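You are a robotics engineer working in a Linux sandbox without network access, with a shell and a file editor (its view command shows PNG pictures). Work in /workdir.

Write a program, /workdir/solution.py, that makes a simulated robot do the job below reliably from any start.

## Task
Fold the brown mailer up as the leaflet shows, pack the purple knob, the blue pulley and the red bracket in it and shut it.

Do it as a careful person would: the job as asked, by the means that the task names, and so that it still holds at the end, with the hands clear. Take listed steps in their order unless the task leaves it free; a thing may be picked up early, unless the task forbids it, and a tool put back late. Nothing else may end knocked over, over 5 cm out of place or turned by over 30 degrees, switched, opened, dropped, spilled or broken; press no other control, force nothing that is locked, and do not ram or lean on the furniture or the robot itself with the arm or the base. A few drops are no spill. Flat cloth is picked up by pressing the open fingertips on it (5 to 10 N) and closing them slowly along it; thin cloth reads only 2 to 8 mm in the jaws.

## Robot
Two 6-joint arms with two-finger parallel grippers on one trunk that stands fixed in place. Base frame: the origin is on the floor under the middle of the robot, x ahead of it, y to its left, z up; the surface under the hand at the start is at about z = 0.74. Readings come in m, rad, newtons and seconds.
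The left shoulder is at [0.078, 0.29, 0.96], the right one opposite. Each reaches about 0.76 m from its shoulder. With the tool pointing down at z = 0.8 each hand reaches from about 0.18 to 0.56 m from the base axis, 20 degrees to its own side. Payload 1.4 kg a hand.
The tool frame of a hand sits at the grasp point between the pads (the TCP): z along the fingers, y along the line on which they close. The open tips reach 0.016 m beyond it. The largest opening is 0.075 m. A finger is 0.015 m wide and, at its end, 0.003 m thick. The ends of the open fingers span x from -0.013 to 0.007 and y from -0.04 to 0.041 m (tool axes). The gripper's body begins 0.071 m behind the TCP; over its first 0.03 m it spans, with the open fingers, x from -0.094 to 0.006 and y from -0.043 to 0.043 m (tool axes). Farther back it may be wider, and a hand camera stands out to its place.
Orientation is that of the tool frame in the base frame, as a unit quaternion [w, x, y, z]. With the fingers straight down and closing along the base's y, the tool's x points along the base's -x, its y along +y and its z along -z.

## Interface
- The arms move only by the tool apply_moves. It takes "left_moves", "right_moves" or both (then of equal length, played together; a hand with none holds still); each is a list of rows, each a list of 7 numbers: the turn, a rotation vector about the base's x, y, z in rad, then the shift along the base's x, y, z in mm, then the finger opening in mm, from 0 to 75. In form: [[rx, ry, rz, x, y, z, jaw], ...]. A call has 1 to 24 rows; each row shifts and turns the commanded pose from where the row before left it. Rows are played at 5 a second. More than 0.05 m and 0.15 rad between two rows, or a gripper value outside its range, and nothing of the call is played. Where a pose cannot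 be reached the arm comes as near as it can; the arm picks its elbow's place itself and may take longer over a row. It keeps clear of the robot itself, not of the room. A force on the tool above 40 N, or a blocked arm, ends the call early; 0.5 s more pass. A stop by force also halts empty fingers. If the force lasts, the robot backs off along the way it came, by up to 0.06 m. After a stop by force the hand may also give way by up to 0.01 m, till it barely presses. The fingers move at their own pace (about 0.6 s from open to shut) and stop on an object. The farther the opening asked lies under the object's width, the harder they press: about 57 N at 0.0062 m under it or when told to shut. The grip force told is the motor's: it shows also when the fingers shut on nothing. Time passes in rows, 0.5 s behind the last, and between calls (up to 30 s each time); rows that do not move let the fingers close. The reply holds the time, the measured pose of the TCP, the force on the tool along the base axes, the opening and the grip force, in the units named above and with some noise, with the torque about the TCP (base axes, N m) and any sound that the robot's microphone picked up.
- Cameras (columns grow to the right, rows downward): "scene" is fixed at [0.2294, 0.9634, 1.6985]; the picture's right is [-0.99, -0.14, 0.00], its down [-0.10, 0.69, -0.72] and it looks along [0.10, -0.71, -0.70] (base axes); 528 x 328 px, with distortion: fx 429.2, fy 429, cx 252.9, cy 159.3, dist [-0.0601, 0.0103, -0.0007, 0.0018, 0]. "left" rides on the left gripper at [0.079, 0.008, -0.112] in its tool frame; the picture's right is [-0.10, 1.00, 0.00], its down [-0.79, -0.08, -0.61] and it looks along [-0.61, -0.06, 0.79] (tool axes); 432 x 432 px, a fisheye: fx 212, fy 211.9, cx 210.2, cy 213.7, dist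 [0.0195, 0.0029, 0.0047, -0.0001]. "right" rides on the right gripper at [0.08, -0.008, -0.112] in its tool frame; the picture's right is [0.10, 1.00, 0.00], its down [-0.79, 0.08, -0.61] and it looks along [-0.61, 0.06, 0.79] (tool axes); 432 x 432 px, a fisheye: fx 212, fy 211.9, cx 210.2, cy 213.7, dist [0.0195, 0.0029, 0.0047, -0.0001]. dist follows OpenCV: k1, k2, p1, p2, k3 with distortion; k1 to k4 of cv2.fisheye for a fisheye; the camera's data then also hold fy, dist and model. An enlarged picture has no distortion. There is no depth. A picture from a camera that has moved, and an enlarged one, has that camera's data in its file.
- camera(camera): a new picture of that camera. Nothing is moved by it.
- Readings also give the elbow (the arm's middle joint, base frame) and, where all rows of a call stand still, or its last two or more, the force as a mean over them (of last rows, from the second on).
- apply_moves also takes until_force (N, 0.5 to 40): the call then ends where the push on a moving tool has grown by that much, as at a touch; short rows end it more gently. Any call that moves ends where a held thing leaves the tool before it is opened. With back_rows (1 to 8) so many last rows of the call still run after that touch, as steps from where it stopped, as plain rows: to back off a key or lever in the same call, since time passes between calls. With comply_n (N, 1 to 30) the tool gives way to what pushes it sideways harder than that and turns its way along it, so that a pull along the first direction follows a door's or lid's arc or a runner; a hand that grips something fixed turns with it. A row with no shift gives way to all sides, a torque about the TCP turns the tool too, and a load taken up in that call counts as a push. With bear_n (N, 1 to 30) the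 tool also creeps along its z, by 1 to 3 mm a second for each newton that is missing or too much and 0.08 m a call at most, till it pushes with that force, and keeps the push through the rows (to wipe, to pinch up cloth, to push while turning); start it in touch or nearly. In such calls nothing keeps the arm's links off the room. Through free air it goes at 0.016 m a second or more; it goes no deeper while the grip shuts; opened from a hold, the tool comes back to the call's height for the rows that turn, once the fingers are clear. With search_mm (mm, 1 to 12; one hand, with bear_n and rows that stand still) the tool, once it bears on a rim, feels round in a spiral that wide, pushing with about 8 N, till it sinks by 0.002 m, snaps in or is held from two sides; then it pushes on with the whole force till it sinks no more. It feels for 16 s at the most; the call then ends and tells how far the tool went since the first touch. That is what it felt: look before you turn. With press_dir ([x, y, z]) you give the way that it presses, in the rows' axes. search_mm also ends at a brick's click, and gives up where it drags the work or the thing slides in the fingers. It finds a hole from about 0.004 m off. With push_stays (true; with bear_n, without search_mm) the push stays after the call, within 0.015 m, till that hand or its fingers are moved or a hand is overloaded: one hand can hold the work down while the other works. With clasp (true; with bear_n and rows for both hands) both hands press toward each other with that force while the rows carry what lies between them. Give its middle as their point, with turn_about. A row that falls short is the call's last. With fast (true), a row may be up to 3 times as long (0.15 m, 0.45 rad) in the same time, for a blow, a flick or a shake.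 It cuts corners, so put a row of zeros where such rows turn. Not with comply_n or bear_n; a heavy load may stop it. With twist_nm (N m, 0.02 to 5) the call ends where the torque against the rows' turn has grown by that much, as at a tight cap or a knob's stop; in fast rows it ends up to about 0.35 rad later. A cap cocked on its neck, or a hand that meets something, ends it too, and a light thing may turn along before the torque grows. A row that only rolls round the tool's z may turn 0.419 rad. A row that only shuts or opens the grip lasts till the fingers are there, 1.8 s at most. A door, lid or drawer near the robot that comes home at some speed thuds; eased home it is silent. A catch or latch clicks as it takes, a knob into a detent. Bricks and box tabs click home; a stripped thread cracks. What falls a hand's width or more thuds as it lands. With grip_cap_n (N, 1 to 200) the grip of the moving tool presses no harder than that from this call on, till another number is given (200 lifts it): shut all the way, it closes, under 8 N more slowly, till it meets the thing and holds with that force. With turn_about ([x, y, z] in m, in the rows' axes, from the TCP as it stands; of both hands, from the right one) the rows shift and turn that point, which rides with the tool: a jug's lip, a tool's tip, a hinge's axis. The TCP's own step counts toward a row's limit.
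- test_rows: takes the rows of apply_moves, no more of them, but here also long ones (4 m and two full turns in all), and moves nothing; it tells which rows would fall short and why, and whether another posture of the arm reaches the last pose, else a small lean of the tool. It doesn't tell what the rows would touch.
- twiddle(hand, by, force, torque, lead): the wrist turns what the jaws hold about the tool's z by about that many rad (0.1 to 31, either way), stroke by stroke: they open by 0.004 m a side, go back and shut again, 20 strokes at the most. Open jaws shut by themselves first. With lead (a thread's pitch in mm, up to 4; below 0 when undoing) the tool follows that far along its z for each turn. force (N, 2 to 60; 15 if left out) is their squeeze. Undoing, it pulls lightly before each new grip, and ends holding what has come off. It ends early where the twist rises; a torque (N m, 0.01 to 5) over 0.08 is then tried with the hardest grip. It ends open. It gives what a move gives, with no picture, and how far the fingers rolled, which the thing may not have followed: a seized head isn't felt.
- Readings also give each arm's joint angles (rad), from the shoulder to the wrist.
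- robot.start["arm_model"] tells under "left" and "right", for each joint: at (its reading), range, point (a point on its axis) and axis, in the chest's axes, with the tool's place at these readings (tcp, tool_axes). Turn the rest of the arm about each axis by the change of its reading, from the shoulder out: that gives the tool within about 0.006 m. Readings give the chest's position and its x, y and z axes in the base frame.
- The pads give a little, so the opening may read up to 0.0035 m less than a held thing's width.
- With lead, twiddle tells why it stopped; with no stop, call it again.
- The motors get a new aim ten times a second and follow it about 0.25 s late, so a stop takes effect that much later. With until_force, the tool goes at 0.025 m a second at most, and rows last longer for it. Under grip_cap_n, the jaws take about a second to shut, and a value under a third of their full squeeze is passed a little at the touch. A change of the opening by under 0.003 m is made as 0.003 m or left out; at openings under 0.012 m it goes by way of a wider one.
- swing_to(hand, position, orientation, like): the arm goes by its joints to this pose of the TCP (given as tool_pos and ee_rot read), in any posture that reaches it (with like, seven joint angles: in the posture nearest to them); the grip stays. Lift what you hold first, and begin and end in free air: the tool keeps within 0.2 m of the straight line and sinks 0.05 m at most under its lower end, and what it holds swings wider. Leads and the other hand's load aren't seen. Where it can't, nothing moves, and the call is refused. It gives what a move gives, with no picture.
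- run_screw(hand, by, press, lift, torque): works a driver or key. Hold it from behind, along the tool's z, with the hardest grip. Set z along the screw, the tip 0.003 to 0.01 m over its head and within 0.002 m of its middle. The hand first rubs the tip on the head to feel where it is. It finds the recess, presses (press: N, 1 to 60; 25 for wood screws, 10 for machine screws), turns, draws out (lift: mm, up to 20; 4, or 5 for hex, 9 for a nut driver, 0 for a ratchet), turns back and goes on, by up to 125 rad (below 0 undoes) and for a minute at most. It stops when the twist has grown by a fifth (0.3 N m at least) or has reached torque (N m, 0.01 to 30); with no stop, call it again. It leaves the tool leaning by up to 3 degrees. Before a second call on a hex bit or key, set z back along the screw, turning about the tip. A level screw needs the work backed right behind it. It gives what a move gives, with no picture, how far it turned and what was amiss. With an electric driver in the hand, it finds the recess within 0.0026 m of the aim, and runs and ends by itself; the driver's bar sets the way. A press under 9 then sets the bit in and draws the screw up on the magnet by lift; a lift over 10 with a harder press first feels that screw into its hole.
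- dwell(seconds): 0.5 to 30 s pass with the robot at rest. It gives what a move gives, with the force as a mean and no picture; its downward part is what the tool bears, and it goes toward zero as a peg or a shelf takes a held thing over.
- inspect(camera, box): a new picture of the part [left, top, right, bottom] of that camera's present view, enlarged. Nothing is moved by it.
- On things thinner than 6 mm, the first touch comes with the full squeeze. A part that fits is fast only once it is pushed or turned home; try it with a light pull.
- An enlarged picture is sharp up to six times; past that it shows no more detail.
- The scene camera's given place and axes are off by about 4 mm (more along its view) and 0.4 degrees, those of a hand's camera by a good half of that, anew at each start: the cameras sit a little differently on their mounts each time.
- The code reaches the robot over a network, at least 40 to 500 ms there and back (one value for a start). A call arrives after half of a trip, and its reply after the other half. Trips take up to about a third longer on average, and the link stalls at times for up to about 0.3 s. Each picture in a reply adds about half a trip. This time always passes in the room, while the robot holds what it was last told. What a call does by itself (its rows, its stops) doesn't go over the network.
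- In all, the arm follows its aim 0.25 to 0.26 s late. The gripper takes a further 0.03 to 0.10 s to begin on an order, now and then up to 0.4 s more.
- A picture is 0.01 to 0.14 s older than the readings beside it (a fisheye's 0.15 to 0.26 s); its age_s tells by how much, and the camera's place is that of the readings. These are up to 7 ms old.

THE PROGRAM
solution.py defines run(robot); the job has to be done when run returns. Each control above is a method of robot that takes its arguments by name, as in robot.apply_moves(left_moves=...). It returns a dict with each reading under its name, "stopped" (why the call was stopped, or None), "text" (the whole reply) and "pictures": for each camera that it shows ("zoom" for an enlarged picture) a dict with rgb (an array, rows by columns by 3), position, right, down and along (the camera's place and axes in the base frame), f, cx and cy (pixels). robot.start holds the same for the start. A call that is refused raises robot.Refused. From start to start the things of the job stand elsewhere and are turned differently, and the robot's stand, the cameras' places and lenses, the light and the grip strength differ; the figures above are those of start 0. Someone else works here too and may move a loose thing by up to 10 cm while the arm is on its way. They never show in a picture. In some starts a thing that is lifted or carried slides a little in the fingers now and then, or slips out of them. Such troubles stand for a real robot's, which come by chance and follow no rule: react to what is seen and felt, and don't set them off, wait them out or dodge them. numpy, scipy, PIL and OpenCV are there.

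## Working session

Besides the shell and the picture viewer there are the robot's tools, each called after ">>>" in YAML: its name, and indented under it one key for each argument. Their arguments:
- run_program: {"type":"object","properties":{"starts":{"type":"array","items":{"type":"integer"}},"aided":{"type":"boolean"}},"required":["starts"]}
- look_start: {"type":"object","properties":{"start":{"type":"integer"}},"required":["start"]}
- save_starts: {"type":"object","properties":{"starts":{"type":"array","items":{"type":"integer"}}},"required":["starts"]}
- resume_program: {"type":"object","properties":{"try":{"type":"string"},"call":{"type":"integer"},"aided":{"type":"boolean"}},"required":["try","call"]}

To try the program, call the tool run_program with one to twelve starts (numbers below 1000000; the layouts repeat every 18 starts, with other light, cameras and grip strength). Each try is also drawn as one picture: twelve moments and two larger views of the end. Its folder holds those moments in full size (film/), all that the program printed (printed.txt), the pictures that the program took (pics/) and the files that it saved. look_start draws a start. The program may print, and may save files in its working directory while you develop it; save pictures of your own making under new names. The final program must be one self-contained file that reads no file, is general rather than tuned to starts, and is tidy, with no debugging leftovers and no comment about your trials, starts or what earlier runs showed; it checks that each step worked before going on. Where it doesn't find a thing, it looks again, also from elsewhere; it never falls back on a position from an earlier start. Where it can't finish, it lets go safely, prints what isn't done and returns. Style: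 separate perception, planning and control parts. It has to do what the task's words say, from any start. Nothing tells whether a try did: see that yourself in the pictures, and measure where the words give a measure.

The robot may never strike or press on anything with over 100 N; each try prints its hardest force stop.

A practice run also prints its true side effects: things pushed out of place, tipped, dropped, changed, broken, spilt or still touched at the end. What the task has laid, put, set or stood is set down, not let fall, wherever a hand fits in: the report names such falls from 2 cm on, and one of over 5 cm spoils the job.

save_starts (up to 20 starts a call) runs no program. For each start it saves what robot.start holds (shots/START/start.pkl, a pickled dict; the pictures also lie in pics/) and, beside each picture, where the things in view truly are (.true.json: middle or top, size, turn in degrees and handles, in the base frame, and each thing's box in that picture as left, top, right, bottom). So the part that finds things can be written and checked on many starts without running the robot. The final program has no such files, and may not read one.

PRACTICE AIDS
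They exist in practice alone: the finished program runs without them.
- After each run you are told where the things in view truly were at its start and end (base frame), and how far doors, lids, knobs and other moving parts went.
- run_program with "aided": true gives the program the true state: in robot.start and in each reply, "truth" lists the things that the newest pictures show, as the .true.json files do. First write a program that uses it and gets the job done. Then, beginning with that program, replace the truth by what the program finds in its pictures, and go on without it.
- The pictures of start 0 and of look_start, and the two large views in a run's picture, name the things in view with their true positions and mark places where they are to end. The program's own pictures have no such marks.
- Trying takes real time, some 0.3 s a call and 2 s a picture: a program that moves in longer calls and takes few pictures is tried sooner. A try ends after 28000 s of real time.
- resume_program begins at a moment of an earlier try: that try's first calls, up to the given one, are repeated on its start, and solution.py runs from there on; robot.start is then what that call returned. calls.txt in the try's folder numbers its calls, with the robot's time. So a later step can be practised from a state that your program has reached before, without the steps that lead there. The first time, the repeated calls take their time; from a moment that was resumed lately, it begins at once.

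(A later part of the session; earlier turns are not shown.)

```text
truly, at the end (base frame, m): brown mailer left wall top middle [0.371, 0.061, 0.8], turned to 81.2 degrees (shut 90.0, open 0.0); brown mailer right wall top middle [0.355, -0.128, 0.8], turned to 80.5 degrees (shut 90.0, open 0.0); brown mailer left lid wing middle [0.37, 0.052, 0.776], turned to 93.4 degrees (shut 90.0, open 0.0); brown mailer right lid wing middle [0.355, -0.12, 0.776], turned to 89.6 degrees (shut 90.0, open 0.0); brown mailer left outer wall middle [0.372, 0.065, 0.771], turned to 89.6 degrees (shut 90.0, open 0.0); brown mailer left inner wall middle [0.371, 0.057, 0.772], turned to 98.0 degrees (shut 90.0, open 0.0); brown mailer right inner wall middle [0.355, -0.125, 0.772], turned to 98.7 degrees (shut 90.0, open 0.0); brown mailer right outer wall middle [0.355, -0.132, 0.771], turned to 89.6 degrees (shut 90.0, open 0.0); brown mailer lid middle [0.363, -0.034, 0.797], turned to 91.1 degrees (shut 90.0, open 0.0); brown mailer front wall middle [0.301, -0.028, 0.77], turned to 89.3 degrees (shut 90.0, open 0.0); brown mailer back wall middle [0.424, -0.039, 0.771], turned to 91.1 degrees (shut 90.0, open 0.0); red hex driver middle [0.485, 0.334, 0.818], turned -90.0 degrees; crank middle [0.356, -0.41, 0.766], turned 90.0 degrees; spool pinion middle [0.426, -0.396, 0.774], turned -90.0 degrees; tool stand middle [0.453, 0.38, 0.763], turned -90.0 degrees; crank gear middle [0.426, -0.466, 0.783], turned -90.0 degrees
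truly, parts that move: brown mailer front wall turns from 90 (shut) to 0 (open) degrees: 0 at the start, 0 to 91.1 on the way, 89.3 at the end; brown mailer left front ear turns from 90 (shut) to 0 (open) degrees: -0 at the start, -0 to 171.9 on the way, 89.5 at the end; brown mailer left outer wall turns from 90 (shut) to 0 (open) degrees: 0 at the start, 0 to 90.4 on the way, 89.6 at the end; brown mailer left wall top turns from 90 (shut) to 0 (open) degrees: 0 at the start, 0 to 98 on the way, 81.2 at the end; brown mailer back wall turns from 90 (shut) to 0 (open) degrees: -0 at the start, -0 to 148.2 on the way, 91.1 at the end; brown mailer left inner wall turns from 90 (shut) to 0 (open) degrees: 0 at the start, 0 to 110.3 on the way, 98 at the end; brown mailer right back ear turns from 90 (shut) to 0 (open) degrees: 0 at the start, -28.3 to 166.8 on the way, 89.6 at the end; brown mailer right outer wall turns from 90 (shut) to 0 (open) degrees: 0 at the start, 0 to 90.6 on the way, 89.6 at the end
t 713.2 calls 467 cpu 23

start 29: the program ran to its end; ended at 627 s after 420 calls; force stops 0; side effects: none; picture: runs/067_start29/film.png
truly, at the start (base frame, m): brown mailer middle [0.253, -0.044, 0.741], turned -98.0 degrees; purple knob middle [0.511, 0.213, 0.75], turned 32.0 degrees; brown mailer inside top [0.257, -0.045, 0.743], turned -98.0 degrees; blue pulley middle [0.536, -0.252, 0.75], turned -135.0 degrees; red bracket middle [0.425, -0.301, 0.75], turned -179.0 degrees; brown mailer left outer wall middle [0.272, 0.082, 0.741], turned to 0.0 degrees (shut 90.0, open 0.0); brown mailer left wall top middle [0.277, 0.114, 0.741], turned to 0.0 degrees (shut 90.0, open 0.0); brown mailer right back ear middle [0.324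, -0.178, 0.741], turned to 0.0 degrees (shut 90.0, open 0.0); brown mailer right inner wall middle [0.225, -0.234, 0.741], turned to 0.0 degrees (shut 90.0, open 0.0); brown mailer left back ear middle [0.359, 0.064, 0.741], turned to 0.0 degrees (shut 90.0, open 0.0); brown mailer left inner wall middle [0.281, 0.146, 0.741], turned to 0.0 degrees (shut 90.0, open 0.0); brown mailer right wall top middle [0.23, -0.202, 0.741], turned to 0.0 degrees (shut 90.0, open 0.0); brown mailer left front ear middle [0.183, 0.09, 0.741], turned to -0.0 degrees (shut 90.0, open 0.0); brown mailer right outer wall middle [0.235, -0.17, 0.741], turned to 0.0 degrees (shut 90.0, open 0.0); brown mailer right lid wing middle [0.417, -0.178, 0.741], turned to 0.0 degrees (shut 90.0, open 0.0); brown mailer back wall middle [0.343, -0.057, 0.741], turned to -0.0 degrees (shut 90.0, open 0.0)
truly, at the end (base frame, m): brown mailer middle [0.372, -0.038, 0.741], turned -90.0 degrees; purple knob middle [0.374, -0.037, 0.753], turned -47.0 degrees; brown mailer inside top [0.376, -0.038, 0.743], turned -90.0 degrees; blue pulley middle [0.355, -0.08, 0.753], turned -135.0 degrees; brown mailer left lid wing middle [0.434, 0.07, 0.861], turned to 2.7 degrees (shut 90.0, open 0.0); brown mailer right lid wing middle [0.433, -0.147, 0.861], turned to 0.1 degrees (shut 90.0, open 0.0); brown mailer tuck flap middle [0.433, -0.038, 0.945], turned to 0.0 degrees (shut 90.0, open 0.0); brown mailer right wall top middle [0.371, -0.133, 0.8], turned to 80.7 degrees (shut 90.0, open 0.0); brown mailer left wall top middle [0.373, 0.057, 0.8], turned to 81.8 degrees (shut 90.0, open 0.0); brown mailer lid middle [0.434, -0.038, 0.859], turned to 0.5 degrees (shut 90.0, open 0.0); brown mailer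 right inner wall middle [0.371, -0.129, 0.772], turned to 98.5 degrees (shut 90.0, open 0.0); brown mailer right outer wall middle [0.371, -0.136, 0.771], turned to 89.6 degrees (shut 90.0, open 0.0); brown mailer left outer wall middle [0.373, 0.061, 0.771], turned to 89.6 degrees (shut 90.0, open 0.0); brown mailer left inner wall middle [0.373, 0.054, 0.772], turned to 97.4 degrees (shut 90.0, open 0.0); brown mailer front wall middle [0.31, -0.037, 0.77], turned to 89.3 degrees (shut 90.0, open 0.0); brown mailer back wall middle [0.434, -0.038, 0.771], turned to 89.7 degrees (shut 90.0, open 0.0)
truly, parts that move: brown mailer left outer wall turns from 90 (shut) to 0 (open) degrees: 0 at the start, 0 to 90.4 on the way, 89.6 at the end; brown mailer left wall top turns from 90 (shut) to 0 (open) degrees: 0 at the start, 0 to 98.1 on the way, 81.8 at the end; brown mailer right back ear turns from 90 (shut) to 0 (open) degrees: 0 at the start, -27.8 to 163.5 on the way, 89.5 at the end; brown mailer right inner wall turns from 90 (shut) to 0 (open) degrees: 0 at the start, 0 to 111.2 on the way, 98.5 at the end; brown mailer left back ear turns from 90 (shut) to 0 (open) degrees: 0 at the start, -27.8 to 148.9 on the way, 89.5 at the end; brown mailer left inner wall turns from 90 (shut) to 0 (open) degrees: 0 at the start, 0 to 111.1 on the way, 97.4 at the end; brown mailer right wall top turns from 90 (shut) to 0 (open) degrees: 0 at the start, 0 to 98.6 on the way, 80.7 at the end; brown mailer left front ear turns from 90 (shut) to 0 (open) degrees: -0 at the start, -0 to 168.6 on the way, 89.5 at the end
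While making room: the right hand missed the red bracket: it closed to 0.0 mm
While recovering: an arm would meet the robot or the other arm
While making room: the right hand missed the red bracket: it closed to 0.0 mm
While recovering: an arm would meet the robot or the other arm
While packing the parts: the right hand missed the red bracket: it closed to 0.0 mm
While packing the parts: the right hand missed the red bracket: it closed to 0.0 mm
While packing the parts: the right hand missed the red bracket: it closed to 0.0 mm
Not done: packing the parts; shutting the lid
t 625.7 calls 420 cpu 23

start 33: the program ran to its end; ended at 712 s after 469 calls; force stops 0; side effects: gb crank was pushed out of place; picture: runs/067_start33/film.png
truly, at the start (base frame, m): brown mailer middle [0.252, 0.252, 0.741], turned -72.0 degrees; purple knob middle [0.203, 0.532, 0.75], turned 65.0 degrees; brown mailer inside top [0.256, 0.253, 0.743], turned -72.0 degrees; blue pulley middle [0.42, 0.09, 0.75], turned 65.0 degrees; red bracket middle [0.35, -0.079, 0.75], turned 15.0 degrees; brown mailer right inner wall middle [0.31, 0.069, 0.741], turned to 0.0 degrees (shut 90.0, open 0.0); brown mailer left back ear middle [0.3, 0.396, 0.741], turned to 0.0 degrees (shut 90.0, open 0.0); brown mailer right wall top middle [0.301, 0.1, 0.741], turned to 0.0 degrees (shut 90.0, open 0.0); brown mailer back wall middle [0.338, 0.279, 0.741], turned to -0.0 degrees (shut 90.0, open 0.0); brown mailer right outer wall middle [0.291, 0.13, 0.741], turned to 0.0 degrees (shut 90.0, open 0.0); brown mailer right front ear middle [0.204, 0.108, 0.741], turned to -0.0 degrees (shut 90.0, open 0.0); brown mailer left lid wing middle [0.391, 0.41, 0.741], turned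 to 0.0 degrees (shut 90.0, open 0.0); brown mailer left outer wall middle [0.213, 0.373, 0.741], turned to 0.0 degrees (shut 90.0, open 0.0); brown mailer lid middle [0.423, 0.306, 0.741], turned to -0.0 degrees (shut 90.0, open 0.0); brown mailer left wall top middle [0.203, 0.404, 0.741], turned to 0.0 degrees (shut 90.0, open 0.0); brown mailer left inner wall middle [0.194, 0.435, 0.741], turned to 0.0 degrees (shut 90.0, open 0.0)
truly, at the end (base frame, m): brown mailer left wall top middle [0.363, 0.156, 0.8], turned to 80.4 degrees (shut 90.0, open 0.0); brown mailer right wall top middle [0.378, -0.034, 0.8], turned to 82.4 degrees (shut 90.0, open 0.0); brown mailer left lid wing middle [0.363, 0.147, 0.776], turned to 91.6 degrees (shut 90.0, open 0.0); brown mailer right lid wing middle [0.377, -0.025, 0.776], turned to 91.0 degrees (shut 90.0, open 0.0); brown mailer left inner wall middle [0.363, 0.152, 0.772], turned to 98.8 degrees (shut 90.0, open 0.0); brown mailer left outer wall middle [0.363, 0.159, 0.771], turned to 89.6 degrees (shut 90.0, open 0.0); brown mailer right outer wall middle [0.378, -0.037, 0.771], turned to 89.6 degrees (shut 90.0, open 0.0); brown mailer right inner wall middle [0.377, -0.03, 0.772], turned to 96.9 degrees (shut 90.0, open 0.0); brown mailer lid middle [0.371, 0.061, 0.797], turned to 90.9 degrees (shut 90.0, open 0.0); brown mailer front wall middle [0.309, 0.056, 0.77], turned to 89.1 degrees (shut 90.0, open 0.0); brown mailer back wall middle [0.431, 0.066, 0.771], turned to 91.3 degrees (shut 90.0, open 0.0); crank middle [0.518, 0.005, 0.765], turned 99.0 degrees; bearing plate middle [0.525, -0.143, 0.744], turned -45.0 degrees; spacer tube middle [0.57, -0.066, 0.763], turned -45.0 degrees; spool pinion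 middle [0.546, 0.057, 0.774], turned -45.0 degrees; crank gear middle [0.595, 0.007, 0.783], turned -45.0 degrees
truly, parts that move: brown mailer right inner wall turns from 90 (shut) to 0 (open) degrees: 0 at the start, 0 to 110.9 on the way, 96.9 at the end; brown mailer left back ear turns from 90 (shut) to 0 (open) degrees: 0 at the start, -35.8 to 162.8 on the way, 89.5 at the end; brown mailer right wall top turns from 90 (shut) to 0 (open) degrees: 0 at the start, 0 to 98.2 on the way, 82.4 at the end; brown mailer back wall turns from 90 (shut) to 0 (open) degrees: -0 at the start, -0 to 150.1 on the way, 91.3 at the end; brown mailer right outer wall turns from 90 (shut) to 0 (open) degrees: 0 at the start, -0.1 to 90.4 on the way, 89.6 at the end; brown mailer right front ear turns from 90 (shut) to 0 (open) degrees: -0 at the start, -0 to 158.7 on the way, 89.5 at the end; brown mailer left lid wing turns from 90 (shut) to 0 (open) degrees: 0 at the start, 0 to 155.5 on the way, 91.6 at the end; brown mailer left outer wall turns from 90 (shut) to 0 (open) degrees: 0 at the start, 0 to 90 on the way, 89.6 at the end
t 712.0 calls 469 cpu 41

start 34: the program ran to its end; ended at 123 s after 91 calls; force stops 0; side effects: none; picture: runs/067_start34/film.png
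truly, at the start (base frame, m): brown mailer middle [0.286, 0.096, 0.741], turned -111.0 degrees; purple knob middle [0.506, 0.277, 0.75], turned 40.0 degrees; brown mailer inside top [0.289, 0.095, 0.743], turned -111.0 degrees; blue pulley middle [0.436, -0.224, 0.75], turned -147.0 degrees; red bracket middle [0.216, -0.187, 0.75], turned -112.0 degrees; brown mailer right back ear middle [0.326, -0.05, 0.741], turned to 0.0 degrees (shut 90.0, open 0.0); brown mailer right wall top middle [0.229, -0.053, 0.741], turned to 0.0 degrees (shut 90.0, open 0.0); brown mailer right inner wall middle [0.218, -0.083, 0.741], turned to 0.0 degrees (shut 90.0, open 0.0); brown mailer right lid wing middle [0.417, -0.069, 0.741], turned to 0.0 degrees (shut 90.0, open 0.0); brown mailer right outer wall middle [0.241, -0.023, 0.741], turned to 0.0 degrees (shut 90.0, open 0.0); brown mailer back wall middle [0.371, 0.064, 0.741], turned to -0.0 degrees (shut 90.0, open 0.0); brown mailer left outer wall middle [0.331, 0.216, 0.741], turned to 0.0 degrees (shut 90.0, open 0.0); brown mailer left front ear middle [0.245, 0.242, 0.741], turned to -0.0 degrees (shut 90.0, open 0.0); brown mailer lid middle [0.454, 0.033, 0.741], turned to -0.0 degrees (shut 90.0, open 0.0); brown mailer front wall middle [0.201, 0.128, 0.741], turned to 0.0 degrees (shut 90.0, open 0.0); crank middle [0.356, -0.31, 0.766], turned 90.0 degrees
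truly, at the end (base frame, m): brown mailer middle [0.286, 0.096, 0.741], turned -111.0 degrees; purple knob middle [0.601, 0.289, 0.75], turned 40.0 degrees; brown mailer inside top [0.289, 0.095, 0.743], turned -111.0 degrees; blue pulley middle [0.504, -0.274, 0.75], turned -147.0 degrees; red bracket middle [0.216, -0.187, 0.75], turned -112.0 degrees; brown mailer left front ear middle [0.245, 0.242, 0.741], turned to -0.0 degrees (shut 90.0, open 0.0); brown mailer right front ear middle [0.159, 0.013, 0.741], turned to -0.0 degrees (shut 90.0, open 0.0); brown mailer left outer wall middle [0.331, 0.216, 0.741], turned to 0.0 degrees (shut 90.0, open 0.0); brown mailer left wall top middle [0.342, 0.246, 0.741], turned to 0.0 degrees (shut 90.0, open 0.0); brown mailer right outer wall middle [0.241, -0.023, 0.741], turned to 0.0 degrees (shut 90.0, open 0.0); brown mailer right wall top middle [0.229, -0.053, 0.741], turned to 0.0 degrees (shut 90.0, open 0.0); brown mailer left inner wall middle [0.353, 0.276, 0.741], turned to 0.0 degrees (shut 90.0, open 0.0); brown mailer right inner wall middle [0.218, -0.083, 0.741], turned to 0.0 degrees (shut 90.0, open 0.0); brown mailer left back ear middle [0.412, 0.179, 0.741], turned to 0.0 degrees (shut 90.0, open 0.0); brown mailer front wall middle [0.201, 0.128, 0.741], turned to 0.0 degrees (shut 90.0, open 0.0); brown mailer right back ear middle [0.326, -0.05, 0.741], turned to 0.0 degrees (shut 90.0, open 0.0)
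truly, parts that move: brown mailer right back ear turns from 90 (shut) to 0 (open) degrees: 0 at the start, 0 to 0 on the way, 0 at the end; brown mailer right wall top turns from 90 (shut) to 0 (open) degrees: 0 at the start, 0 to 0 on the way, 0 at the end; brown mailer right inner wall turns from 90 (shut) to 0 (open) degrees: 0 at the start, 0 to 0 on the way, 0 at the end; brown mailer right lid wing turns from 90 (shut) to 0 (open) degrees: 0 at the start, 0 to 0 on the way, 0 at the end; brown mailer right outer wall turns from 90 (shut) to 0 (open) degrees: 0 at the start, 0 to 0 on the way, 0 at the end; brown mailer back wall turns from 90 (shut) to 0 (open) degrees: -0 at the start, -0 to -0 on the way, -0 at the end; brown mailer left outer wall turns from 90 (shut) to 0 (open) degrees: 0 at the start, 0 to 0 on the way, 0 at the end; brown mailer left front ear turns from 90 (shut) to 0 (open) degrees: -0 at the start, -0 to -0 on the way, -0 at the end
While making room: an arm would meet the robot or the other arm
While making room: an arm would meet the robot or the other arm
While making room: an arm would meet the robot or the other arm
Not done: making room; folding the back wall; folding the front wall; folding the first side; folding the second side; packing the parts; shutting the lid
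t 122.1 calls 91 cpu 8

start 23: the program ran to its end; ended at 401 s after 288 calls; force stops 2, the hardest at 44 N; side effects: none; picture: runs/067_start23/film.png
truly, at the start (base frame, m): brown mailer middle [0.279, -0.103, 0.741], turned -83.0 degrees; purple knob middle [0.529, 0.101, 0.75], turned -85.0 degrees; brown mailer inside top [0.283, -0.102, 0.743], turned -83.0 degrees; blue pulley middle [0.413, -0.35, 0.75], turned 91.0 degrees; red bracket middle [0.512, -0.269, 0.75], turned 156.0 degrees; brown mailer left outer wall middle [0.264, 0.024, 0.741], turned to 0.0 degrees (shut 90.0, open 0.0); brown mailer left wall top middle [0.26, 0.056, 0.741], turned to 0.0 degrees (shut 90.0, open 0.0); brown mailer left back ear middle [0.353, 0.029, 0.741], turned to 0.0 degrees (shut 90.0, open 0.0); brown mailer left inner wall middle [0.256, 0.088, 0.741], turned to 0.0 degrees (shut 90.0, open 0.0); brown mailer left front ear middle [0.176, 0.008, 0.741], turned to -0.0 degrees (shut 90.0, open 0.0); brown mailer back wall middle [0.369, -0.092, 0.741], turned to -0.0 degrees (shut 90.0, open 0.0); brown mailer front wall middle [0.189, -0.113, 0.741], turned to 0.0 degrees (shut 90.0, open 0.0); brown mailer left lid wing middle [0.446, 0.026, 0.741], turned to 0.0 degrees (shut 90.0, open 0.0); brown mailer right wall top middle [0.297, -0.261, 0.741], turned to 0.0 degrees (shut 90.0, open 0.0); brown mailer right outer wall middle [0.294, -0.229, 0.741], turned to 0.0 degrees (shut 90.0, open 0.0); brown mailer right inner wall middle [0.301, -0.293, 0.741], turned to 0.0 degrees (shut 90.0, open 0.0)
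truly, at the end (base frame, m): brown mailer middle [0.44, -0.069, 0.741], turned -108.0 degrees; purple knob middle [0.613, 0.135, 0.75], turned -85.0 degrees; brown mailer inside top [0.444, -0.071, 0.743], turned -108.0 degrees; blue pulley middle [0.487, -0.38, 0.75], turned 31.0 degrees; red bracket middle [0.577, -0.276, 0.75], turned -139.0 degrees; brown mailer right lid wing middle [0.473, -0.194, 0.86], turned to 0.2 degrees (shut 90.0, open 0.0); brown mailer tuck flap middle [0.512, -0.093, 0.944], turned to 1.2 degrees (shut 90.0, open 0.0); brown mailer right inner wall middle [0.403, -0.18, 0.802], turned to 67.4 degrees (shut 90.0, open 0.0); brown mailer left lid wing middle [0.541, 0.011, 0.86], turned to -0.5 degrees (shut 90.0, open 0.0); brown mailer right wall top middle [0.396, -0.204, 0.784], turned to 40.6 degrees (shut 90.0, open 0.0); brown mailer right front ear middle [0.357, -0.142, 0.78], turned to 89.3 degrees (shut 90.0, open 0.0); brown mailer left front ear middle [0.404, 0.071, 0.764], turned to 0.5 degrees (shut 90.0, open 0.0); brown mailer lid middle [0.507, -0.091, 0.859], turned to 1.0 degrees (shut 90.0, open 0.0); brown mailer right outer wall middle [0.402, -0.183, 0.761], turned to 42.7 degrees (shut 90.0, open 0.0); brown mailer right back ear middle [0.444, -0.174, 0.771], turned to 83.7 degrees (shut 90.0, open 0.0); brown mailer front wall middle [0.365, -0.045, 0.765], turned to 53.3 degrees (shut 90.0, open 0.0)
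truly, parts that move: brown mailer left outer wall turns from 90 (shut) to 0 (open) degrees: 0 at the start, 0 to 1.1 on the way, 0.4 at the end; brown mailer left wall top turns from 90 (shut) to 0 (open) degrees: 0 at the start, 0 to 0.1 on the way, 0 at the end; brown mailer left back ear turns from 90 (shut) to 0 (open) degrees: 0 at the start, -27.8 to 0 on the way, -9.1 at the end; brown mailer left inner wall turns from 90 (shut) to 0 (open) degrees: 0 at the start, 0 to 0 on the way, 0 at the end; brown mailer left front ear turns from 90 (shut) to 0 (open) degrees: -0 at the start, -0 to 1 on the way, 0.5 at the end; brown mailer back wall turns from 90 (shut) to 0 (open) degrees: -0 at the start, -0 to 147.9 on the way, 87.5 at the end; brown mailer front wall turns from 90 (shut) to 0 (open) degrees: 0 at the start, 0 to 91.9 on the way, 53.3 at the end; brown mailer left lid wing turns from 90 (shut) to 0 (open) degrees: 0 at the start, -3.1 to 0 on the way, -0.5 at the end
While folding the first side: stopped in row 7 (right hand): the force on the tool passed its limit at 42 N (the readings are from after the stop); the commanded pose is now the measured one
While folding the first side: the left hand missed the front wall: it closed to 0.0 mm
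While folding the first side: stopped in row 7 (right hand): the force on the tool passed its limit at 44 N (the readings are from after the stop); the commanded pose is now the measured one
Not done: folding the first side; folding the second side; packing the parts; shutting the lid
t 400.3 calls 288 cpu 26

start 18: the program ran to its end; ended at 569 s after 338 calls; force stops 2, the hardest at 42 N; side effects: none; picture: runs/067_start18/film.png
truly, at the start (base frame, m): brown mailer middle [0.273, 0.05, 0.741], turned -111.0 degrees; purple knob middle [0.479, 0.291, 0.75], turned 9.0 degrees; brown mailer inside top [0.277, 0.049, 0.743], turned -111.0 degrees; blue pulley middle [0.318, -0.201, 0.75], turned -165.0 degrees; red bracket middle [0.453, -0.226, 0.75], turned -50.0 degrees; brown mailer right back ear middle [0.311, -0.096, 0.741], turned to 0.0 degrees (shut 90.0, open 0.0); brown mailer left outer wall middle [0.32, 0.169, 0.741], turned to 0.0 degrees (shut 90.0, open 0.0); brown mailer right wall top middle [0.215, -0.098, 0.741], turned to 0.0 degrees (shut 90.0, open 0.0); brown mailer right inner wall middle [0.203, -0.128, 0.741], turned to 0.0 degrees (shut 90.0, open 0.0); brown mailer left wall top middle [0.332, 0.199, 0.741], turned to 0.0 degrees (shut 90.0, open 0.0); brown mailer right lid wing middle [0.402, -0.117, 0.741], turned to 0.0 degrees (shut 90.0, open 0.0); brown mailer right outer wall middle [0.227, -0.068, 0.741], turned to 0.0 degrees (shut 90.0, open 0.0); brown mailer left front ear middle [0.235, 0.197, 0.741], turned to -0.0 degrees (shut 90.0, open 0.0); brown mailer left inner wall middle [0.343, 0.229, 0.741], turned to 0.0 degrees (shut 90.0, open 0.0); brown mailer left back ear middle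 [0.401, 0.131, 0.741], turned to 0.0 degrees (shut 90.0, open 0.0); crank middle [0.356, -0.31, 0.766], turned 90.0 degrees
truly, at the end (base frame, m): brown mailer middle [0.456, -0.008, 0.741], turned -91.0 degrees; purple knob middle [0.57, 0.302, 0.75], turned 50.0 degrees; brown mailer inside top [0.46, -0.009, 0.743], turned -91.0 degrees; blue pulley middle [0.266, -0.259, 0.75], turned 175.0 degrees; red bracket middle [0.485, -0.247, 0.75], turned 46.0 degrees; brown mailer right lid wing middle [0.526, -0.119, 0.86], turned to 0.1 degrees (shut 90.0, open 0.0); brown mailer left lid wing middle [0.53, 0.098, 0.86], turned to 3.1 degrees (shut 90.0, open 0.0); brown mailer left inner wall middle [0.459, 0.114, 0.806], turned to 57.5 degrees (shut 90.0, open 0.0); brown mailer tuck flap middle [0.536, -0.01, 0.944], turned to 0.0 degrees (shut 90.0, open 0.0); brown mailer left front ear middle [0.402, 0.089, 0.78], turned to 86.2 degrees (shut 90.0, open 0.0); brown mailer left wall top middle [0.46, 0.134, 0.783], turned to 37.6 degrees (shut 90.0, open 0.0); brown mailer right front ear middle [0.375, -0.129, 0.764], turned to -0.3 degrees (shut 90.0, open 0.0); brown mailer lid middle [0.529, -0.01, 0.859], turned to 0.4 degrees (shut 90.0, open 0.0); brown mailer left outer wall middle [0.459, 0.112, 0.761], turned to 40.8 degrees (shut 90.0, open 0.0); brown mailer left back ear middle [0.496, 0.088, 0.772], turned to 83.8 degrees (shut 90.0, open 0.0); brown mailer right outer wall middle [0.453, -0.136, 0.742], turned to 0.2 degrees (shut 90.0, open 0.0)
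truly, parts that move: brown mailer right back ear turns from 90 (shut) to 0 (open) degrees: 0 at the start, -30.2 to 0 on the way, -10.7 at the end; brown mailer left outer wall turns from 90 (shut) to 0 (open) degrees: 0 at the start, -0.2 to 90.4 on the way, 40.8 at the end; brown mailer right wall top turns from 90 (shut) to 0 (open) degrees: 0 at the start, 0 to 0.1 on the way, 0.1 at the end; brown mailer right inner wall turns from 90 (shut) to 0 (open) degrees: 0 at the start, 0 to 0 on the way, 0 at the end; brown mailer left wall top turns from 90 (shut) to 0 (open) degrees: 0 at the start, 0 to 76 on the way, 37.6 at the end; brown mailer right lid wing turns from 90 (shut) to 0 (open) degrees: 0 at the start, 0 to 0.1 on the way, 0.1 at the end; brown mailer right outer wall turns from 90 (shut) to 0 (open) degrees: 0 at the start, 0 to 0.9 on the way, 0.2 at the end; brown mailer left front ear turns from 90 (shut) to 0 (open) degrees: -0 at the start, -0 to 161.9 on the way, 86.2 at the end
While folding the first side: stopped in row 7 (left hand): the force on the tool passed its limit at 42 N (the readings are from after the stop); the commanded pose is now the measured one
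While folding the first side: stopped in row 8 (left hand): the force on the tool passed its limit at 40 N (the readings are from after the stop); the commanded pose is now the measured one
While folding the first side: the left inner wall did not go down: the jaws closed to 0.0 mm
Not done: folding the first side; folding the second side; packing the parts; shutting the lid
t 568.1 calls 338 cpu 24

start 26: the program ran to its end; ended at 860 s after 504 calls; force stops 0; side effects: none; picture: runs/067_start26/film.png
truly, at the start (base frame, m): brown mailer middle [0.262, -0.045, 0.741], turned -78.0 degrees; purple knob middle [0.536, 0.225, 0.75], turned -166.0 degrees; brown mailer inside top [0.266, -0.044, 0.743], turned -78.0 degrees; blue pulley middle [0.521, -0.147, 0.75], turned -118.0 degrees; red bracket middle [0.489, -0.226, 0.75], turned -36.0 degrees; brown mailer right inner wall middle [0.303, -0.232, 0.741], turned to 0.0 degrees (shut 90.0, open 0.0); brown mailer right wall top middle [0.297, -0.201, 0.741], turned to 0.0 degrees (shut 90.0, open 0.0); brown mailer right outer wall middle [0.29, -0.17, 0.741], turned to 0.0 degrees (shut 90.0, open 0.0); brown mailer right back ear middle [0.376, -0.145, 0.741], turned to 0.0 degrees (shut 90.0, open 0.0); crank middle [0.356, -0.36, 0.766], turned 90.0 degrees; spool pinion middle [0.426, -0.346, 0.774], turned -90.0 degrees; brown mailer right front ear middle [0.201, -0.184, 0.741], turned to -0.0 degrees (shut 90.0, open 0.0); brown mailer left outer wall middle [0.235, 0.08, 0.741], turned to 0.0 degrees (shut 90.0, open 0.0); brown mailer left wall top middle [0.228, 0.111, 0.741], turned to 0.0 degrees (shut 90.0, open 0.0); brown mailer left inner wall middle [0.221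, 0.142, 0.741], turned to 0.0 degrees (shut 90.0, open 0.0); brown mailer left back ear middle [0.323, 0.094, 0.741], turned to 0.0 degrees (shut 90.0, open 0.0)
truly, at the end (base frame, m): brown mailer right wall top middle [0.363, -0.119, 0.8], turned to 80.5 degrees (shut 90.0, open 0.0); brown mailer left wall top middle [0.356, 0.071, 0.8], turned to 80.5 degrees (shut 90.0, open 0.0); brown mailer right lid wing middle [0.363, -0.109, 0.776], turned to 94.9 degrees (shut 90.0, open 0.0); brown mailer left lid wing middle [0.356, 0.062, 0.776], turned to 91.4 degrees (shut 90.0, open 0.0); brown mailer right outer wall middle [0.363, -0.123, 0.771], turned to 89.6 degrees (shut 90.0, open 0.0); brown mailer right inner wall middle [0.363, -0.116, 0.772], turned to 98.7 degrees (shut 90.0, open 0.0); brown mailer left inner wall middle [0.356, 0.067, 0.772], turned to 98.7 degrees (shut 90.0, open 0.0); brown mailer left outer wall middle [0.356, 0.074, 0.771], turned to 89.6 degrees (shut 90.0, open 0.0); brown mailer lid middle [0.36, -0.024, 0.797], turned to 90.9 degrees (shut 90.0, open 0.0); brown mailer front wall middle [0.298, -0.027, 0.77], turned to 89.2 degrees (shut 90.0, open 0.0); brown mailer tuck flap middle [0.301, -0.027, 0.769], turned to 88.6 degrees (shut 90.0, open 0.0); brown mailer back wall middle [0.42, -0.022, 0.771], turned to 91.3 degrees (shut 90.0, open 0.0); crank middle [0.356, -0.36, 0.766], turned 90.0 degrees; spool pinion middle [0.426, -0.346, 0.774], turned -90.0 degrees; crank gear middle [0.426, -0.416, 0.783], turned -90.0 degrees; red hex driver middle [0.485, 0.384, 0.818], turned -90.0 degrees
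truly, parts that move: brown mailer right inner wall turns from 90 (shut) to 0 (open) degrees: 0 at the start, 0 to 112.9 on the way, 98.7 at the end; brown mailer right wall top turns from 90 (shut) to 0 (open) degrees: 0 at the start, 0 to 98.3 on the way, 80.5 at the end; brown mailer right outer wall turns from 90 (shut) to 0 (open) degrees: 0 at the start, 0 to 90.4 on the way, 89.6 at the end; brown mailer right back ear turns from 90 (shut) to 0 (open) degrees: 0 at the start, -30.2 to 136.7 on the way, 89.6 at the end; brown mailer right front ear turns from 90 (shut) to 0 (open) degrees: -0 at the start, -0 to 164.1 on the way, 89.5 at the end; brown mailer left outer wall turns from 90 (shut) to 0 (open) degrees: 0 at the start, 0 to 90.5 on the way, 89.6 at the end; brown mailer left wall top turns from 90 (shut) to 0 (open) degrees: 0 at the start, 0 to 99.1 on the way, 80.5 at the end; brown mailer left inner wall turns from 90 (shut) to 0 (open) degrees: 0 at the start, 0 to 111.3 on the way, 98.7 at the end
t 858.5 calls 504 cpu 25

start 35: the program ran to its end; ended at 773 s after 440 calls; force stops 0; side effects: none; picture: runs/067_start35/film.png
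truly, at the start (base frame, m): brown mailer middle [0.374, -0.089, 0.741], turned -88.0 degrees; purple knob middle [0.559, 0.2, 0.75], turned -150.0 degrees; brown mailer inside top [0.378, -0.089, 0.743], turned -88.0 degrees; blue pulley middle [0.263, -0.311, 0.75], turned 73.0 degrees; red bracket middle [0.521, -0.28, 0.75], turned 109.0 degrees; brown mailer left front ear middle [0.281, 0.03, 0.741], turned to -0.0 degrees (shut 90.0, open 0.0); brown mailer left wall top middle [0.369, 0.07, 0.741], turned to 0.0 degrees (shut 90.0, open 0.0); brown mailer left outer wall middle [0.37, 0.038, 0.741], turned to 0.0 degrees (shut 90.0, open 0.0); brown mailer left inner wall middle [0.368, 0.102, 0.741], turned to 0.0 degrees (shut 90.0, open 0.0); brown mailer front wall middle [0.283, -0.092, 0.741], turned to 0.0 degrees (shut 90.0, open 0.0); brown mailer right front ear middle [0.288, -0.214, 0.741], turned to -0.0 degrees (shut 90.0, open 0.0); brown mailer right wall top middle [0.378, -0.249, 0.741], turned to 0.0 degrees (shut 90.0, open 0.0); brown mailer left back ear middle [0.459, 0.035, 0.741], turned to 0.0 degrees (shut 90.0, open 0.0); brown mailer right inner wall middle [0.379, -0.281, 0.741], turned to 0.0 degrees (shut 90.0, open 0.0); brown mailer right outer wall middle [0.377, -0.217, 0.741], turned to 0.0 degrees (shut 90.0, open 0.0); crank middle [0.406, -0.41, 0.766], turned 90.0 degrees
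truly, at the end (base frame, m): brown mailer right wall top middle [0.369, -0.137, 0.8], turned to 80.6 degrees (shut 90.0, open 0.0); brown mailer left wall top middle [0.391, 0.052, 0.8], turned to 81.2 degrees (shut 90.0, open 0.0); brown mailer right lid wing middle [0.37, -0.129, 0.776], turned to 89.0 degrees (shut 90.0, open 0.0); brown mailer left lid wing middle [0.39, 0.042, 0.776], turned to 94.5 degrees (shut 90.0, open 0.0); brown mailer right outer wall middle [0.369, -0.14, 0.771], turned to 89.6 degrees (shut 90.0, open 0.0); brown mailer right inner wall middle [0.37, -0.133, 0.772], turned to 98.6 degrees (shut 90.0, open 0.0); brown mailer left outer wall middle [0.391, 0.056, 0.771], turned to 89.6 degrees (shut 90.0, open 0.0); brown mailer left inner wall middle [0.39, 0.049, 0.772], turned to 98.0 degrees (shut 90.0, open 0.0); brown mailer lid middle [0.381, -0.042, 0.797], turned to 91.0 degrees (shut 90.0, open 0.0); brown mailer front wall middle [0.319, -0.035, 0.77], turned to 89.2 degrees (shut 90.0, open 0.0); brown mailer back wall middle [0.441, -0.049, 0.771], turned to 91.2 degrees (shut 90.0, open 0.0); red hex driver middle [0.535, 0.334, 0.818], turned -90.0 degrees; crank middle [0.406, -0.41, 0.766], turned 90.0 degrees; spool pinion middle [0.476, -0.396, 0.774], turned -90.0 degrees; crank gear middle [0.476, -0.466, 0.783], turned -90.0 degrees; tool stand middle [0.503, 0.38, 0.763], turned -90.0 degrees
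truly, parts that move: brown mailer left front ear turns from 90 (shut) to 0 (open) degrees: -0 at the start, -0 to 167.2 on the way, 89.5 at the end; brown mailer left wall top turns from 90 (shut) to 0 (open) degrees: 0 at the start, 0 to 95.4 on the way, 81.2 at the end; brown mailer left outer wall turns from 90 (shut) to 0 (open) degrees: 0 at the start, 0 to 90.4 on the way, 89.6 at the end; brown mailer left inner wall turns from 90 (shut) to 0 (open) degrees: 0 at the start, 0 to 111.1 on the way, 98 at the end; brown mailer front wall turns from 90 (shut) to 0 (open) degrees: 0 at the start, 0 to 91.2 on the way, 89.2 at the end; brown mailer right front ear turns from 90 (shut) to 0 (open) degrees: -0 at the start, -0.2 to 167.4 on the way, 89.5 at the end; brown mailer right wall top turns from 90 (shut) to 0 (open) degrees: 0 at the start, 0 to 98.3 on the way, 80.6 at the end; brown mailer left back ear turns from 90 (shut) to 0 (open) degrees: 0 at the start, -30.9 to 150 on the way, 89.6 at the end
t 771.9 calls 440 cpu 25

start 30: the program ran to its end; ended at 534 s after 383 calls; force stops 0; side effects: none; picture: runs/067_start30/film.png
truly, at the start (base frame, m): brown mailer middle [0.355, -0.009, 0.741], turned -53.0 degrees; purple knob middle [0.619, 0.214, 0.75], turned -129.0 degrees; brown mailer inside top [0.358, -0.007, 0.743], turned -53.0 degrees; blue pulley middle [0.28, -0.224, 0.75], turned 66.0 degrees; red bracket middle [0.534, -0.237, 0.75], turned -96.0 degrees; brown mailer right front ear middle [0.356, -0.16, 0.741], turned to -0.0 degrees (shut 90.0, open 0.0); brown mailer right outer wall middle [0.431, -0.111, 0.741], turned to 0.0 degrees (shut 90.0, open 0.0); brown mailer right wall top middle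 [0.45, -0.137, 0.741], turned to 0.0 degrees (shut 90.0, open 0.0); brown mailer right inner wall middle [0.469, -0.163, 0.741], turned to 0.0 degrees (shut 90.0, open 0.0); spool pinion middle [0.426, -0.346, 0.774], turned -90.0 degrees; brown mailer front wall middle [0.283, -0.063, 0.741], turned to 0.0 degrees (shut 90.0, open 0.0); crank middle [0.356, -0.36, 0.766], turned 90.0 degrees; brown mailer left wall top middle [0.26, 0.119, 0.741], turned to 0.0 degrees (shut 90.0, open 0.0); brown mailer left outer wall middle [0.279, 0.093, 0.741], turned to 0.0 degrees (shut 90.0, open 0.0); brown mailer left inner wall middle [0.241, 0.145, 0.741], turned to 0.0 degrees (shut 90.0, open 0.0); brown mailer left front ear middle [0.21, 0.036, 0.741], turned to -0.0 degrees (shut 90.0, open 0.0)
truly, at the end (base frame, m): brown mailer middle [0.352, -0.03, 0.741], turned -106.0 degrees; purple knob middle [0.357, -0.036, 0.753], turned -139.0 degrees; brown mailer inside top [0.356, -0.031, 0.743], turned -106.0 degrees; blue pulley middle [0.325, -0.068, 0.753], turned 130.0 degrees; red bracket middle [0.704, -0.288, 0.75], turned 95.0 degrees; brown mailer left lid wing middle [0.438, 0.058, 0.861], turned to -0.7 degrees (shut 90.0, open 0.0); brown mailer right lid wing middle [0.379, -0.151, 0.861], turned to 1.4 degrees (shut 90.0, open 0.0); brown mailer tuck flap middle [0.406, -0.046, 0.945], turned to 0.0 degrees (shut 90.0, open 0.0); brown mailer left wall top middle [0.377, 0.061, 0.8], turned to 81.5 degrees (shut 90.0, open 0.0); brown mailer right wall top middle [0.326, -0.122, 0.8], turned to 80.5 degrees (shut 90.0, open 0.0); brown mailer lid middle [0.409, -0.046, 0.859], turned to 1.4 degrees (shut 90.0, open 0.0); brown mailer left outer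 wall middle [0.378, 0.064, 0.771], turned to 89.6 degrees (shut 90.0, open 0.0); brown mailer left inner wall middle [0.376, 0.058, 0.772], turned to 97.7 degrees (shut 90.0, open 0.0); brown mailer right outer wall middle [0.325, -0.125, 0.771], turned to 89.6 degrees (shut 90.0, open 0.0); brown mailer right inner wall middle [0.327, -0.118, 0.772], turned to 98.7 degrees (shut 90.0, open 0.0); brown mailer front wall middle [0.293, -0.014, 0.77], turned to 89.9 degrees (shut 90.0, open 0.0)
truly, parts that move: brown mailer right front ear turns from 90 (shut) to 0 (open) degrees: -0 at the start, -0 to 171.9 on the way, 89.6 at the end; brown mailer right outer wall turns from 90 (shut) to 0 (open) degrees: 0 at the start, 0 to 90.6 on the way, 89.6 at the end; brown mailer right wall top turns from 90 (shut) to 0 (open) degrees: 0 at the start, 0 to 98.5 on the way, 80.5 at the end; brown mailer right inner wall turns from 90 (shut) to 0 (open) degrees: 0 at the start, 0 to 109.7 on the way, 98.7 at the end; brown mailer front wall turns from 90 (shut) to 0 (open) degrees: 0 at the start, 0 to 90.9 on the way, 89.9 at the end; brown mailer left wall top turns from 90 (shut) to 0 (open) degrees: 0 at the start, 0 to 98.3 on the way, 81.5 at the end; brown mailer left outer wall turns from 90 (shut) to 0 (open) degrees: 0 at the start, 0 to 90.4 on the way, 89.6 at the end; brown mailer left inner wall turns from 90 (shut) to 0 (open) degrees: 0 at the start, 0 to 110.7 on the way, 97.7 at the end
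While folding the back wall: the left hand missed the wing: it closed to 0.0 mm
While packing the parts: the right hand missed the red bracket: it closed to 0.0 mm
While packing the parts: the right hand missed the red bracket: it closed to 0.0 mm
While packing the parts: an arm would meet the robot or the other arm
Not done: packing the parts; shutting the lid
t 533.5 calls 383 cpu 24

start 24: the program ran to its end; ended at 611 s after 432 calls; force stops 0; side effects: none; picture: runs/067_start24/film.png
truly, at the start (base frame, m): brown mailer middle [0.303, 0.069, 0.741], turned -89.0 degrees; purple knob middle [0.469, 0.276, 0.75], turned -79.0 degrees; brown mailer inside top [0.307, 0.069, 0.743], turned -89.0 degrees; blue pulley middle [0.396, -0.212, 0.75], turned -71.0 degrees; red bracket middle [0.497, -0.188, 0.75], turned -152.0 degrees; brown mailer right inner wall middle [0.304, -0.123, 0.741], turned to 0.0 degrees (shut 90.0, open 0.0); brown mailer right wall top middle [0.304, -0.091, 0.741], turned to 0.0 degrees (shut 90.0, open 0.0); brown mailer left outer wall middle [0.302, 0.196, 0.741], turned to 0.0 degrees (shut 90.0, open 0.0); crank middle [0.406, -0.31, 0.766], turned 90.0 degrees; brown mailer right back ear middle [0.393, -0.053, 0.741], turned to 0.0 degrees (shut 90.0, open 0.0); brown mailer right outer wall middle [0.304, -0.059, 0.741], turned to 0.0 degrees (shut 90.0, open 0.0); brown mailer left wall top middle [0.301, 0.229, 0.741], turned to 0.0 degrees (shut 90.0, open 0.0); spool pinion middle [0.476, -0.296, 0.774], turned -90.0 degrees; brown mailer left front ear middle [0.212, 0.19, 0.741], turned to -0.0 degrees (shut 90.0, open 0.0); brown mailer left back ear middle [0.391, 0.192, 0.741],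 turned to 0.0 degrees (shut 90.0, open 0.0); brown mailer front wall middle [0.212, 0.068, 0.741], turned to 0.0 degrees (shut 90.0, open 0.0)
truly, at the end (base frame, m): brown mailer middle [0.37, 0.032, 0.741], turned -90.0 degrees; purple knob middle [0.373, 0.034, 0.753], turned -80.0 degrees; brown mailer inside top [0.374, 0.032, 0.743], turned -90.0 degrees; blue pulley middle [0.352, -0.008, 0.753], turned -12.0 degrees; red bracket middle [0.695, -0.219, 0.75], turned -145.0 degrees; brown mailer right lid wing middle [0.431, -0.076, 0.861], turned to -0.4 degrees (shut 90.0, open 0.0); brown mailer left lid wing middle [0.43, 0.14, 0.861], turned to 0.1 degrees (shut 90.0, open 0.0); brown mailer tuck flap middle [0.429, 0.032, 0.945], turned to 0.0 degrees (shut 90.0, open 0.0); brown mailer left wall top middle [0.37, 0.127, 0.8], turned to 80.6 degrees (shut 90.0, open 0.0); brown mailer right wall top middle [0.37, -0.063, 0.8], turned to 80.5 degrees (shut 90.0, open 0.0); brown mailer lid middle [0.43, 0.032, 0.859], turned to 0.3 degrees (shut 90.0, open 0.0); brown mailer left inner wall middle [0.37, 0.123, 0.772], turned to 98.6 degrees (shut 90.0, open 0.0); brown mailer left outer wall middle [0.37, 0.13, 0.771], turned to 89.6 degrees (shut 90.0, open 0.0); brown mailer right inner wall middle [0.37, -0.06, 0.772], turned to 98.7 degrees (shut 90.0, open 0.0); brown mailer right outer wall middle [0.37, -0.067, 0.771], turned to 89.6 degrees (shut 90.0, open 0.0); brown mailer front wall middle [0.308, 0.032, 0.77], turned to 89.8 degrees (shut 90.0, open 0.0)
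truly, parts that move: brown mailer right inner wall turns from 90 (shut) to 0 (open) degrees: 0 at the start, -0.2 to 111.4 on the way, 98.7 at the end; brown mailer right wall top turns from 90 (shut) to 0 (open) degrees: 0 at the start, -0.4 to 98 on the way, 80.5 at the end; brown mailer left outer wall turns from 90 (shut) to 0 (open) degrees: 0 at the start, 0 to 90.6 on the way, 89.6 at the end; brown mailer right back ear turns from 90 (shut) to 0 (open) degrees: 0 at the start, -42.3 to 156.7 on the way, 89.6 at the end; brown mailer right outer wall turns from 90 (shut) to 0 (open) degrees: 0 at the start, 0 to 90.4 on the way, 89.6 at the end; brown mailer left wall top turns from 90 (shut) to 0 (open) degrees: 0 at the start, 0 to 98.1 on the way, 80.6 at the end; brown mailer left front ear turns from 90 (shut) to 0 (open) degrees: -0 at the start, -0 to 171.9 on the way, 89.5 at the end; brown mailer left back ear turns from 90 (shut) to 0 (open) degrees: 0 at the start, -42.3 to 164.3 on the way, 89.6 at the end
While making room: the right hand missed the red bracket: it closed to 0.4 mm
While packing the parts: the right hand missed the red bracket: it closed to 0.0 mm
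While packing the parts: the red bracket does not stay in one place
While packing the parts: the right hand missed the red bracket: it closed to 0.0 mm
Not done: packing the parts; shutting the lid
t 610.2 calls 432 cpu 23
```

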